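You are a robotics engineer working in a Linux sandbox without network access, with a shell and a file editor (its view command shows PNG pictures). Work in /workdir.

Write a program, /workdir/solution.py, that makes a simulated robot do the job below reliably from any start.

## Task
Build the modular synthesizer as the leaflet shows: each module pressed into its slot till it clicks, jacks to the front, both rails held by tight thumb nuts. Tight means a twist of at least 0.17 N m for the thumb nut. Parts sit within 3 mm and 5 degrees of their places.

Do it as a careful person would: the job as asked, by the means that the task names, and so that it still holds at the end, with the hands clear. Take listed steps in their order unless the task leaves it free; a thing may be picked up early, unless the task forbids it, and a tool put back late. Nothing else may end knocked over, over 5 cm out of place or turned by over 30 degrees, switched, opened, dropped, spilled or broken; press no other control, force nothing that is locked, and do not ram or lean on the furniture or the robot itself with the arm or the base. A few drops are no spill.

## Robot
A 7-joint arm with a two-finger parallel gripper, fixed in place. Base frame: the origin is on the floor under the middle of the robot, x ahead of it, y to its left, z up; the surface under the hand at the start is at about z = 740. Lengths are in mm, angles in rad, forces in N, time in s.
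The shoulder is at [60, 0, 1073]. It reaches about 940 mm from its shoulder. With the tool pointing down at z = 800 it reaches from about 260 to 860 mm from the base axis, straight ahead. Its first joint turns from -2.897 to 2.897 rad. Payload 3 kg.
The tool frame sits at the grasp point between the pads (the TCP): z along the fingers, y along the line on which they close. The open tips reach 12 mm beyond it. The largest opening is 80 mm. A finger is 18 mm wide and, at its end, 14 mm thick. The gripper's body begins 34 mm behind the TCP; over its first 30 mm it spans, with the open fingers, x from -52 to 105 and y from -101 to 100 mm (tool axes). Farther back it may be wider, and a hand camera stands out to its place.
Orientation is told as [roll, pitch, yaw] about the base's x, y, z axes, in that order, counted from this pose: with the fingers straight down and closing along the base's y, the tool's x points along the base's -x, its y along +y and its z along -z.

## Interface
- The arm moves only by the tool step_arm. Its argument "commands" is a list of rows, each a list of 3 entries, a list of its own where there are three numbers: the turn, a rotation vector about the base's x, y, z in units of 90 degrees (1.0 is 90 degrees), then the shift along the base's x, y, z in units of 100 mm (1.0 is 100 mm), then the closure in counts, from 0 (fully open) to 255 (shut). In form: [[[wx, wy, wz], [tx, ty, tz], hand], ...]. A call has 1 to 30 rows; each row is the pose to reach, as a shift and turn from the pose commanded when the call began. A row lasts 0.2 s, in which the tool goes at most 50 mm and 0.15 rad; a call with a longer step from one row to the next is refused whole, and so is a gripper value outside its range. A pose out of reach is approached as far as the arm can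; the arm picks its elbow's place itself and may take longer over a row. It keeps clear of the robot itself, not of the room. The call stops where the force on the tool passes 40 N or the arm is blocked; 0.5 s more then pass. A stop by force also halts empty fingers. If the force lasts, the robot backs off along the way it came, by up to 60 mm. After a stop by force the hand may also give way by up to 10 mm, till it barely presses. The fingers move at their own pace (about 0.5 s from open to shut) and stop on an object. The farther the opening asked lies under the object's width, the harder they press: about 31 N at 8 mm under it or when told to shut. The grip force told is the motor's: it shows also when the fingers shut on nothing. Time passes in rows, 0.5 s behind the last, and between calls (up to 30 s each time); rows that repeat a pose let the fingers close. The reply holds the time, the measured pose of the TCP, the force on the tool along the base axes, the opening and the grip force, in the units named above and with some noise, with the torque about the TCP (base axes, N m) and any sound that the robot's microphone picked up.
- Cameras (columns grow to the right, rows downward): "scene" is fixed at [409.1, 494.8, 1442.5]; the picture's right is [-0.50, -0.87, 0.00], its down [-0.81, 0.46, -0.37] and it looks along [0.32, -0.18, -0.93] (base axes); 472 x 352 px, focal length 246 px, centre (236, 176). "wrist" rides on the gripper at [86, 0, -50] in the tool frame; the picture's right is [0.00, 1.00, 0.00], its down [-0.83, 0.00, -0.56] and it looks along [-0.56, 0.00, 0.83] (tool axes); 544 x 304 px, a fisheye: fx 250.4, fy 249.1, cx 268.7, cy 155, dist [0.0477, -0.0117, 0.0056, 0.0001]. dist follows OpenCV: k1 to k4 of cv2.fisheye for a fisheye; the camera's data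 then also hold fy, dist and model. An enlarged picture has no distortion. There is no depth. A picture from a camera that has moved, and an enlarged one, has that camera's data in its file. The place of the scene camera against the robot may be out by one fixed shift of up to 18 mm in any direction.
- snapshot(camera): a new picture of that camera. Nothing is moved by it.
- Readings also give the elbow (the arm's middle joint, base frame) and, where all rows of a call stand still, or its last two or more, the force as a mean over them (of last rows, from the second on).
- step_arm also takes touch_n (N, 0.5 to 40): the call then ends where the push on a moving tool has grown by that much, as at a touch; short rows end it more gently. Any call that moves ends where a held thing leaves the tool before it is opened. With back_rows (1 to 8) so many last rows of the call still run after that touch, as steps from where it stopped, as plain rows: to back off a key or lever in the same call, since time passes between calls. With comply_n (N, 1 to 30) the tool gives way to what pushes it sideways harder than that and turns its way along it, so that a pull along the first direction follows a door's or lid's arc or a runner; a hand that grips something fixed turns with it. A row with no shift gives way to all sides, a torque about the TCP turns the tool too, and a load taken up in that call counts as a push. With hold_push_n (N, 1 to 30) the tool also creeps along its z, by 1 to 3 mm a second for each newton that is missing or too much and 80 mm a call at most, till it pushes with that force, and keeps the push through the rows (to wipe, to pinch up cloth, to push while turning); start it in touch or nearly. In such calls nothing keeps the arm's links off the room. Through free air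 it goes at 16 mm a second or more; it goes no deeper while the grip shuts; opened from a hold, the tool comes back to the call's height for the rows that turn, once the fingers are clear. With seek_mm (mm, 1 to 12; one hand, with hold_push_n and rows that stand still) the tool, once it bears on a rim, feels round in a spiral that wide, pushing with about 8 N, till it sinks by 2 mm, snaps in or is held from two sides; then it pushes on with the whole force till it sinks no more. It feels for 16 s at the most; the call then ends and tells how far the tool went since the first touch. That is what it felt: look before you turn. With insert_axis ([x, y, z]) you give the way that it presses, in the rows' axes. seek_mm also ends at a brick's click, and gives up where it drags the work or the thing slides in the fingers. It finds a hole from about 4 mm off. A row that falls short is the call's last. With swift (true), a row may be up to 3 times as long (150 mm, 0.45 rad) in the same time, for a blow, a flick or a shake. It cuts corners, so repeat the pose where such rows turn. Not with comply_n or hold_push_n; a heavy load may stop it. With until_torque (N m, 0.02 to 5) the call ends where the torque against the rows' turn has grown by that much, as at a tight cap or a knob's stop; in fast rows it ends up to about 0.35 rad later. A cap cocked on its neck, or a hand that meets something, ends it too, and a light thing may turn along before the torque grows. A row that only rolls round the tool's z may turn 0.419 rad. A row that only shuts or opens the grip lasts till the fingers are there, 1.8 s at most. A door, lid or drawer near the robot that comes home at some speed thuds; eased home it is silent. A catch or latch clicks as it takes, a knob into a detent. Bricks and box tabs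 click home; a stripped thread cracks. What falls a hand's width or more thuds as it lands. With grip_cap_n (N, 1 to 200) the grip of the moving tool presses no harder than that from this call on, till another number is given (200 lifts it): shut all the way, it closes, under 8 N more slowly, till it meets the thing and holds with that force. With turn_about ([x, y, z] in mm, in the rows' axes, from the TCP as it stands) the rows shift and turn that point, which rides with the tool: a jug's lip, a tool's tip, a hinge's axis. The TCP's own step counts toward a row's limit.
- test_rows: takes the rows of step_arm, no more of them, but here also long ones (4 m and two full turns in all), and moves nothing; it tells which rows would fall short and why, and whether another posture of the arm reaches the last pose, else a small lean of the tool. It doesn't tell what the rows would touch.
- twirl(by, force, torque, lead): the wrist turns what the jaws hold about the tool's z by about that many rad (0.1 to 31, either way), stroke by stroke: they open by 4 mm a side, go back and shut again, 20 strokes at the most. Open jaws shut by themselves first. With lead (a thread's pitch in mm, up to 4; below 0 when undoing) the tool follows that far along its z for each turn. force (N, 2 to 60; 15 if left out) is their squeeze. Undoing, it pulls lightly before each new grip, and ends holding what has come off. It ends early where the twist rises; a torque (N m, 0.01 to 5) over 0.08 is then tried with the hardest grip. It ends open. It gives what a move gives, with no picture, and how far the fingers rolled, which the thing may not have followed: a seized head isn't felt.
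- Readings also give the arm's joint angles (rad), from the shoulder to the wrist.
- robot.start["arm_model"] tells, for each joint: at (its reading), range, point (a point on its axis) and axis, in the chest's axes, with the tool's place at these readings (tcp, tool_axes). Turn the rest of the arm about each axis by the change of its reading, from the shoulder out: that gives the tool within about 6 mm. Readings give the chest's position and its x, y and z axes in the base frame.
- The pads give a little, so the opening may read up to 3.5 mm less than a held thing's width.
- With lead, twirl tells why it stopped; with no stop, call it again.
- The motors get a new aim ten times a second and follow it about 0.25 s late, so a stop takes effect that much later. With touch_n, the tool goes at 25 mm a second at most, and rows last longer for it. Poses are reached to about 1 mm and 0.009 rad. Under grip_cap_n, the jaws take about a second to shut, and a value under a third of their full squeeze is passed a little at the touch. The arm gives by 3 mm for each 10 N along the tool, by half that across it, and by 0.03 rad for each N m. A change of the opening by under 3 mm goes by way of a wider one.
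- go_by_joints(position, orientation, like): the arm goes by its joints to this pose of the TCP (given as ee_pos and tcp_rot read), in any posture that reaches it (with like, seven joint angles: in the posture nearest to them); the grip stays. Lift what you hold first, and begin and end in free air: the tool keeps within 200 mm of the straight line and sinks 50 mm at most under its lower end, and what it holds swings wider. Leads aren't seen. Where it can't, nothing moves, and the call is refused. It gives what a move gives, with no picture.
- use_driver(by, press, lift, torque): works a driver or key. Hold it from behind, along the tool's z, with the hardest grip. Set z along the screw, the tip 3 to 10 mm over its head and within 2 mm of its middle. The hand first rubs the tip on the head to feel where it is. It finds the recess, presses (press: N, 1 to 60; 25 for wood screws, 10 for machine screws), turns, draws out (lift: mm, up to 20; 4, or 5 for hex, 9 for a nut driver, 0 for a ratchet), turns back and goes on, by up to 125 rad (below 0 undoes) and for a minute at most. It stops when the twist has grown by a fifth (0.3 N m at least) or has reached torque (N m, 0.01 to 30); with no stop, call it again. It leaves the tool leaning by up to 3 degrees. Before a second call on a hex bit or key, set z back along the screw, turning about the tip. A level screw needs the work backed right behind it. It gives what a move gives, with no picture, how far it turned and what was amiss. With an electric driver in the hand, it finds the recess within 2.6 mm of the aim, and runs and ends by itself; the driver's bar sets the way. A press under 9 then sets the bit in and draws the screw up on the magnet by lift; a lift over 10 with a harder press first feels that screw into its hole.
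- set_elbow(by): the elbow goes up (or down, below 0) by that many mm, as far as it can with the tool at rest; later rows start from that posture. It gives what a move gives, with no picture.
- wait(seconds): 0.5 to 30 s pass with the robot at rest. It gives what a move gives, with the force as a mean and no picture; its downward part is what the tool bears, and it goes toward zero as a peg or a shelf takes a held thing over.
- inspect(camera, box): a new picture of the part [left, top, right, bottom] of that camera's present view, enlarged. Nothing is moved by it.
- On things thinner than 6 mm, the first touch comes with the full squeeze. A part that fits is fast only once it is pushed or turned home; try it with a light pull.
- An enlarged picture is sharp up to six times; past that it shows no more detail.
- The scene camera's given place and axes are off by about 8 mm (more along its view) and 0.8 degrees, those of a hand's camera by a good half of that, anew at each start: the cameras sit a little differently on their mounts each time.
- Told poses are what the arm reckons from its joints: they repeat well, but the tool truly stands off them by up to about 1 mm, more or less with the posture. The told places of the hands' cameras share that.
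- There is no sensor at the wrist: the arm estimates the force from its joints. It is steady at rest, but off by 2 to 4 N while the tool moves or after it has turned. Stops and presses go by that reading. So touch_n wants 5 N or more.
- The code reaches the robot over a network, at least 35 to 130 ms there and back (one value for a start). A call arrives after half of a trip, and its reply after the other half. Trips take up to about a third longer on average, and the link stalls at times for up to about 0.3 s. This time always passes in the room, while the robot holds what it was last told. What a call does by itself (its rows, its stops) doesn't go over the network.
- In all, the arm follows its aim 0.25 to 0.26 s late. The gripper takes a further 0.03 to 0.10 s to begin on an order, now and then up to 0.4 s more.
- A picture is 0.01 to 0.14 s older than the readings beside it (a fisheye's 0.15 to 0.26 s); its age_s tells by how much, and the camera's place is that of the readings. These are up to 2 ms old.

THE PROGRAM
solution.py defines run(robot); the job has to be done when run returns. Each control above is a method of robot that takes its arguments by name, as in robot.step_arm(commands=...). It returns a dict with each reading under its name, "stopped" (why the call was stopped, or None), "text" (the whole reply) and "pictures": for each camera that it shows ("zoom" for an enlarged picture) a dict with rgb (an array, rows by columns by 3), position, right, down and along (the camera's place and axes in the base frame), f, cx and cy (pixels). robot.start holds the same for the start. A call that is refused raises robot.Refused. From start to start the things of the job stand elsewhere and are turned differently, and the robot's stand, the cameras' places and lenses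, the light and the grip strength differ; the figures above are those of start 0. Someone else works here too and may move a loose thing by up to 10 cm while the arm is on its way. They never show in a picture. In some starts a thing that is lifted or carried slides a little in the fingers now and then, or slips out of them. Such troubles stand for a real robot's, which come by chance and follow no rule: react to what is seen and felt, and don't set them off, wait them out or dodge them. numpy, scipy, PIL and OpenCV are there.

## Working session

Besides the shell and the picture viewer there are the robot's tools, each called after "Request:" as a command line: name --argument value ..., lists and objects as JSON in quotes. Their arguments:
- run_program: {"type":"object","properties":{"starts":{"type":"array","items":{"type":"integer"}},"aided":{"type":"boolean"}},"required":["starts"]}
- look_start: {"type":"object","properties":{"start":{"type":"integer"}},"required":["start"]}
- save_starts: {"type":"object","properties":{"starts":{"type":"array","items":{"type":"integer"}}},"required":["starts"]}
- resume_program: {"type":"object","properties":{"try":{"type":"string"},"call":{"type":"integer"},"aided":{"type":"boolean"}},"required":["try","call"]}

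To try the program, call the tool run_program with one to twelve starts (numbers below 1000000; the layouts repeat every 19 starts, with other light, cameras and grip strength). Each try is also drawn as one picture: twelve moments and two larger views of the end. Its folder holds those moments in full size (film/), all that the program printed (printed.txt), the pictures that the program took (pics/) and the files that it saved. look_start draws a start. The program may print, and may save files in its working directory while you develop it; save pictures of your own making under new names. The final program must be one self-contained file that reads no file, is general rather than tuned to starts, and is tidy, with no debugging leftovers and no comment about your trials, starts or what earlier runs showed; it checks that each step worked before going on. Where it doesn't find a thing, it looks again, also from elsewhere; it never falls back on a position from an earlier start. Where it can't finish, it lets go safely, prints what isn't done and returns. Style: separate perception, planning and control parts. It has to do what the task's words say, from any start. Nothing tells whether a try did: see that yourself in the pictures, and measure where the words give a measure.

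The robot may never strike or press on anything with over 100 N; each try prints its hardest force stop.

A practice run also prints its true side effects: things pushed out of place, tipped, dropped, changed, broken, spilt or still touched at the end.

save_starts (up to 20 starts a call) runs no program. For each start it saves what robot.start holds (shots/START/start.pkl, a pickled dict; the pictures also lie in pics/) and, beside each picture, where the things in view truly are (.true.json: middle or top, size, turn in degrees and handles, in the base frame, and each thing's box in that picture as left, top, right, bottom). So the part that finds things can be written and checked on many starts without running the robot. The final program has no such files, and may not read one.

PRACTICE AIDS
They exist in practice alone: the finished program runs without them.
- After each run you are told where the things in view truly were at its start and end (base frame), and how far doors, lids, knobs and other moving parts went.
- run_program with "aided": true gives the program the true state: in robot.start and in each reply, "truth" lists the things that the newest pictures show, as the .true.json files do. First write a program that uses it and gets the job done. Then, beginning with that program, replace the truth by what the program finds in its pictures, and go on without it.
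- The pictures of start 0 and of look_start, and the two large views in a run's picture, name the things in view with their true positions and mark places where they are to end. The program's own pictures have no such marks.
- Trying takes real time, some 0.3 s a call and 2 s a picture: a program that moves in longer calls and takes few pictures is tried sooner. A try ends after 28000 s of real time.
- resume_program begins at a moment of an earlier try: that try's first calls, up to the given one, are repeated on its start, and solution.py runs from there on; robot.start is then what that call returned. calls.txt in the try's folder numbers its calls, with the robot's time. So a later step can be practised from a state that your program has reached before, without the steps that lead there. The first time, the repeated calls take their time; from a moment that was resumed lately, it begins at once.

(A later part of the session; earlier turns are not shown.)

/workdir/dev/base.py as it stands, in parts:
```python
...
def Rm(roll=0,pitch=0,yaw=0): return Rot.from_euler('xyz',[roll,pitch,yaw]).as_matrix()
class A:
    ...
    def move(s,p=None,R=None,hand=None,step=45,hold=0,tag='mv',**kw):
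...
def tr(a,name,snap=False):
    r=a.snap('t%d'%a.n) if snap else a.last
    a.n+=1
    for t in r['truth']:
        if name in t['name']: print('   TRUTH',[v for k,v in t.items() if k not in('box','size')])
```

Request:
resume_program --try "016_start24" --call 635 --aided true

```text
start 24: the program ran to its end; ended at 783 s after 5 calls; force stops 0; side effects: mc nut1 is still touched; picture: runs/020_start24/film.png
truly, at the start (base frame, mm): clamp rail middle [556.0, -90.0, 766.0], turned -90.0 degrees; clamp rail middle [508.0, -90.0, 766.0], turned -90.0 degrees; oscillator module middle [630.0, -355.0, 786.0], turned -90.0 degrees; noise module middle [630.0, 240.0, 786.0], turned -90.0 degrees; filter module middle [630.0, 175.0, 786.0], turned -90.0 degrees; envelope module middle [630.0, 110.0, 786.0], turned -90.0 degrees; delay module middle [630.0, -420.0, 786.0], turned -90.0 degrees; output module middle [630.0, -290.0, 786.0], turned -90.0 degrees; thumb nut middle [745.0, 180.0, 760.0], turned -90.0 degrees; thumb nut middle [745.0, 110.0, 760.0], turned -90.0 degrees; thumb nut middle [748.0, -300.0, 760.0], turned -90.0 degrees; thumb nut middle [745.0, -360.0, 760.0], turned -90.0 degrees; yellow t-shirt middle [600.0, 444.0, 775.0], its own corners (two of the hem, then the upper outer ends) [[595.0, 363.0, 742.0], [577.0, 439.0, 741.0], [698.0, 460.0, 741.0], [527.0, 383.0, 743.0]], the middle of its top edge [652.0, 536.0, 742.0], 17% lying open
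truly, at the end (base frame, mm): clamp rail middle [804.0, -97.0, 744.0], turned -94.0 degrees; clamp rail middle [615.0, -89.0, 811.0], turned -90.0 degrees; oscillator module middle [681.0, 9.0, 794.0], turned -90.0 degrees; noise module middle [681.0, -31.0, 794.0], turned -90.0 degrees; filter module middle [681.0, -70.0, 794.0], turned -90.0 degrees; envelope module middle [681.0, -109.0, 794.0], turned -90.0 degrees; delay module middle [681.0, -147.0, 794.0], turned -90.0 degrees; output module middle [681.0, -187.0, 794.0], turned -90.0 degrees; thumb nut middle [745.0, 180.0, 760.0], turned -90.0 degrees; thumb nut middle [747.0, 39.0, 827.0], turned -90.0 degrees; module case middle [681.0, -89.0, 790.0], turned -90.0 degrees; synthesizer leaflet middle [913.0, -31.0, 873.0], turned -94.0 degrees; grey kit board middle [630.0, -90.0, 753.0], turned -90.0 degrees; yellow t-shirt middle [600.0, 444.0, 775.0], its own corners (two of the hem, then the upper outer ends) [[595.0, 363.0, 742.0], [577.0, 439.0, 741.0], [698.0, 460.0, 741.0], [527.0, 383.0, 743.0]], the middle of its top edge [652.0, 536.0, 742.0], 17% lying open
== trial (3, 0)
mv 776.5 [749.6, 38.8, 842.6] [-0.003, 0.0, -1.306] F [0.9, 0.9, -0.4] T [0.05, -0.1, -0.07] gap 23.7 34.3 []
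feel 777.6 [749.6, 38.5, 840.6] [-0.005, 0.002, -1.306] F [-0.2, -0.1, 0.8] T [-0.12, 0.11, 0.04] gap 23.7 34.1 ['stopped in row 3: the force on the tool changed by as much as was asked; the commanded pose now lies on the ro']
seek 782.1 [747.4, 38.6, 835.1] [-0.007, 0.002, -1.305] F [-3.31, -0.51, 5.17] T [-0.13, 0.01, 0.16] gap 23.7 34.0 ['the tool went since the first touch: [-2.1, -0.1, -5.6]', 'stopped in row 3: it sank and bears again, or is held from two sides; the commanded pose is now the measured o']
   TRUTH ['thumb nut', [745.0, 180.0, 760.0], -90.0, 0, [754.0, 767.0]]
   TRUTH ['thumb nut', [747.0, 39.0, 827.0], -90.0, 0, [821.0, 834.0]]
up 783.4 [747.3, 38.7, 835.1] [-0.005, 0.002, -1.304] F [-0.2, 0.0, -1.1] T [-0.06, 0.13, -0.14] gap 23.7 33.9 ['stopped in row 2: the force on the tool changed by as much as was asked; the commanded pose now lies on the ro']
```

```bash
cd /workdir && cat dev/base.py > solution.py && cat >> solution.py <<'EOF'
def run(robot):
    a=A(robot); a.hand=255
    p0=np.array([731.3,-19.8,865.]); R=Rm()
    for off in ((3,0),(-3,0),(0,3),(2.5,-2.5)):
        p=p0+[*off,0]
        print('== trial',off)
        a.move(p,R,hold=1)
        a.move(p-[0,0,42],step=4,touch_n=7,tag='feel')
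        tr(a,'filter',True)
        if a.last['ee_pos'][2]>826: a.move(hold=2,hold_push_n=6,seek_mm=6,insert_axis=[0,0,-1],tag='seek')
        tr(a,'filter',True)
        a.move(a.p+[0,0,868-a.p[2]],step=4,touch_n=30,tag='up')
EOF
```

```text
(no output)
```

Request:
resume_program --try "016_start27" --call 291 --aided true

```text
start 27: the program ran to its end; ended at 406 s after 24 calls; force stops 0; side effects: mc filter is still touched; picture: runs/021_start27/film.png
truly, at the start (base frame, mm): clamp rail middle [606.0, -40.0, 766.0], turned -90.0 degrees; clamp rail middle [558.0, -40.0, 766.0], turned -90.0 degrees; oscillator module middle [700.0, -301.0, 786.0], turned -95.0 degrees; noise module middle [680.0, 290.0, 786.0], turned -90.0 degrees; filter module middle [680.0, 225.0, 786.0], turned -90.0 degrees; envelope module middle [680.0, 160.0, 786.0], turned -90.0 degrees; delay module middle [680.0, -370.0, 786.0], turned -90.0 degrees; output module middle [680.0, -240.0, 786.0], turned -90.0 degrees; thumb nut middle [811.0, 215.0, 760.0], turned 3.0 degrees; thumb nut middle [809.0, 160.0, 760.0], turned 114.0 degrees; thumb nut middle [795.0, -240.0, 760.0], turned -90.0 degrees; thumb nut middle [795.0, -310.0, 760.0], turned -90.0 degrees
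truly, at the end (base frame, mm): clamp rail middle [606.0, -40.0, 766.0], turned -90.0 degrees; clamp rail middle [558.0, -40.0, 766.0], turned -90.0 degrees; oscillator module middle [731.0, 58.0, 794.0], turned -90.0 degrees; noise module middle [731.0, 19.0, 794.0], turned -90.0 degrees; filter module middle [732.0, -20.0, 843.0], turned -90.0 degrees; envelope module middle [680.0, 160.0, 786.0], turned -90.0 degrees; delay module middle [680.0, -370.0, 786.0], turned -90.0 degrees; output module middle [680.0, -240.0, 786.0], turned -90.0 degrees; thumb nut middle [811.0, 215.0, 760.0], turned 3.0 degrees; thumb nut middle [809.0, 160.0, 760.0], turned 114.0 degrees; thumb nut middle [795.0, -240.0, 760.0], turned -90.0 degrees; thumb nut middle [795.0, -310.0, 760.0], turned -90.0 degrees; module case middle [731.0, -39.0, 790.0], turned -90.0 degrees; grey kit board middle [680.0, -40.0, 753.0], turned -90.0 degrees; synthesizer leaflet middle [963.0, -96.0, 873.0], turned -88.0 degrees
-0.001, 0.007, -0.002] F [0.7, 0.7, -1.6] T [-0.24, 0.04, 0.08] gap 19.6 36.5 ['stopped in row 4: the force on the tool changed by as much as was asked; the commanded pose now lies on the ro']
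   TRUTH ['filter module', [728.0, -19.0, 835.0], -90.0, 2, [801.0, 869.0]]
seek 379.6 [725.8, -19.0, 857.0] [-0.003, 0.03, -0.028] F [0.18, -0.63, 3.5] T [-0.21, 0.35, 0.07] gap 19.6 36.5 ['the tool went since the first touch: [-3.4, 0.9, -2.8]']
   TRUTH ['filter module', [723.0, -18.0, 832.0], -91.0, 5, [794.0, 870.0]]
up 380.9 [725.7, -18.5, 864.7] [-0.005, 0.023, -0.021] F [0.5, 0.2, -1.4] T [-0.01, 0.05, 0.0] gap 19.6 37.0 []
== trial (0, 3)
mv 381.9 [731.0, -16.7, 861.8] [-0.005, -0.008, 0.005] F [-1.6, -1.5, 0.0] T [-0.09, -0.08, -0.01] gap 19.6 37.0 []
feel 383.2 [732.5, -16.6, 859.0] [0.0, -0.014, 0.005] F [1.3, -1.3, -0.9] T [0.13, 0.21, -0.12] gap 19.6 37.2 ['stopped in row 4: the force on the tool changed by as much as was asked; the commanded pose now lies on the ro']
   TRUTH ['filter module', [731.0, -16.0, 834.0], -90.0, 2, [800.0, 869.0]]
seek 391.4 [731.5, -20.1, 818.7] [0.0, -0.028, 0.015] F [1.73, -1.77, 1.52] T [0.16, 0.18, -0.05] gap 19.6 36.9 ['the tool went since the first touch: [0.2, -3.6, -39.6]', 'heard: snap', 'stopped in row 3: it sank and bears again, or is held from two sides; the commanded pose is now the measured o']
   TRUTH ['filter module', [731.0, -20.0, 794.0], -90.0, 0, [762.0, 826.0]]
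up 394.7 [731.0, -19.8, 868.7] [0.0, -0.028, 0.015] F [0.9, -0.1, -1.9] T [0.12, 0.08, 0.02] gap 19.6 37.1 ['heard: pop']
== trial (2.5, -2.5)
mv 395.7 [733.8, -22.1, 864.8] [0.0, -0.005, 0.002] F [1.1, 1.1, -1.7] T [-0.05, 0.16, 0.03] gap 19.6 37.4 []
feel 397.0 [733.4, -21.9, 859.0] [0.0, -0.004, 0.002] F [-1.2, -1.2, -0.8] T [0.09, -0.13, -0.05] gap 19.6 36.9 ['stopped in row 4: the force on the tool changed by as much as was asked; the commanded pose now lies on the ro']
   TRUTH ['filter module', [733.0, -21.0, 834.0], -90.0, 1, [801.0, 868.0]]
seek 402.8 [731.7, -20.3, 819.1] [0.002, -0.02, 0.009] F [-1.47, -0.44, 1.67] T [0.12, 0.09, -0.03] gap 19.6 37.2 ['the tool went since the first touch: [-1.7, 1.4, -37.9]', 'heard: snap', 'stopped in row 3: it sank and bears again, or is held from two sides; the commanded pose is now the measured o']
   TRUTH ['filter module', [731.0, -20.0, 794.0], -90.0, 0, [762.0, 826.0]]
up 406.1 [731.8, -20.1, 867.7] [0.003, -0.017, 0.009] F [-1.2, 0.6, -1.2] T [-0.09, -0.15, 0.09] gap 19.6 37.4 ['heard: pop']
```

```bash
cd /workdir && cut -c1-250 runs/021_start27/printed.txt | head -16
```

```text
== trial (3, 0)
mv 349.1 [734.1, -19.1, 864.5] [-0.005, 0.005, 0.0] F [0.5, 0.2, -1.5] T [-0.08, 0.13, -0.09] gap 19.6 37.6 []
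feel 350.3 [734.2, -19.2, 860.5] [-0.004, 0.005, 0.0] F [-1.0, -0.5, -0.1] T [0.19, -0.07, 0.03] gap 19.6 37.0 ['stopped in row 3: the force on the tool changed by as much as was asked; the commanded pose now lies on the ro']
   TRUTH ['filter module', [734.0, -19.0, 836.0], -90.0, 1, [803.0, 868.0]]
seek 356.6 [731.5, -20.4, 818.7] [-0.002, 0.004, -0.007] F [-1.73, -0.67, 1.84] T [-0.05, -0.21, 0.1] gap 19.6 36.8 ['the tool went since the first touch: [-2.2, -0.8, -41.5]', 'heard: snap', 'stopped in row 3: it sank and bears again, or is held fro
   TRUTH ['filter module', [731.0, -20.0, 794.0], -90.0, 0, [762.0, 826.0]]
up 359.9 [731.2, -20.6, 868.3] [-0.004, 0.004, -0.007] F [-0.5, -1.4, -3.9] T [0.14, -0.05, -0.13] gap 19.6 37.2 ['heard: pop']
== trial (-3, 0)
mv 360.9 [728.8, -19.6, 865.1] [-0.002, 0.002, -0.002] F [0.3, -1.4, -1.9] T [0.23, -0.06, -0.17] gap 19.6 36.9 []
feel 362.3 [728.9, -20.0, 859.4] [-0.001, 0.007, -0.002] F [0.7, 0.7, -1.6] T [-0.24, 0.04, 0.08] gap 19.6 36.5 ['stopped in row 4: the force on the tool changed by as much as was asked; the commanded pose now lies on the ro']
   TRUTH ['filter module', [728.0, -19.0, 835.0], -90.0, 2, [801.0, 869.0]]
seek 379.6 [725.8, -19.0, 857.0] [-0.003, 0.03, -0.028] F [0.18, -0.63, 3.5] T [-0.21, 0.35, 0.07] gap 19.6 36.5 ['the tool went since the first touch: [-3.4, 0.9, -2.8]']
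   TRUTH ['filter module', [723.0, -18.0, 832.0], -91.0, 5, [794.0, 870.0]]
up 380.9 [725.7, -18.5, 864.7] [-0.005, 0.023, -0.021] F [0.5, 0.2, -1.4] T [-0.01, 0.05, 0.0] gap 19.6 37.0 []
== trial (0, 3)
mv 381.9 [731.0, -16.7, 861.8] [-0.005, -0.008, 0.005] F [-1.6, -1.5, 0.0] T [-0.09, -0.08, -0.01] gap 19.6 37.0 []
```

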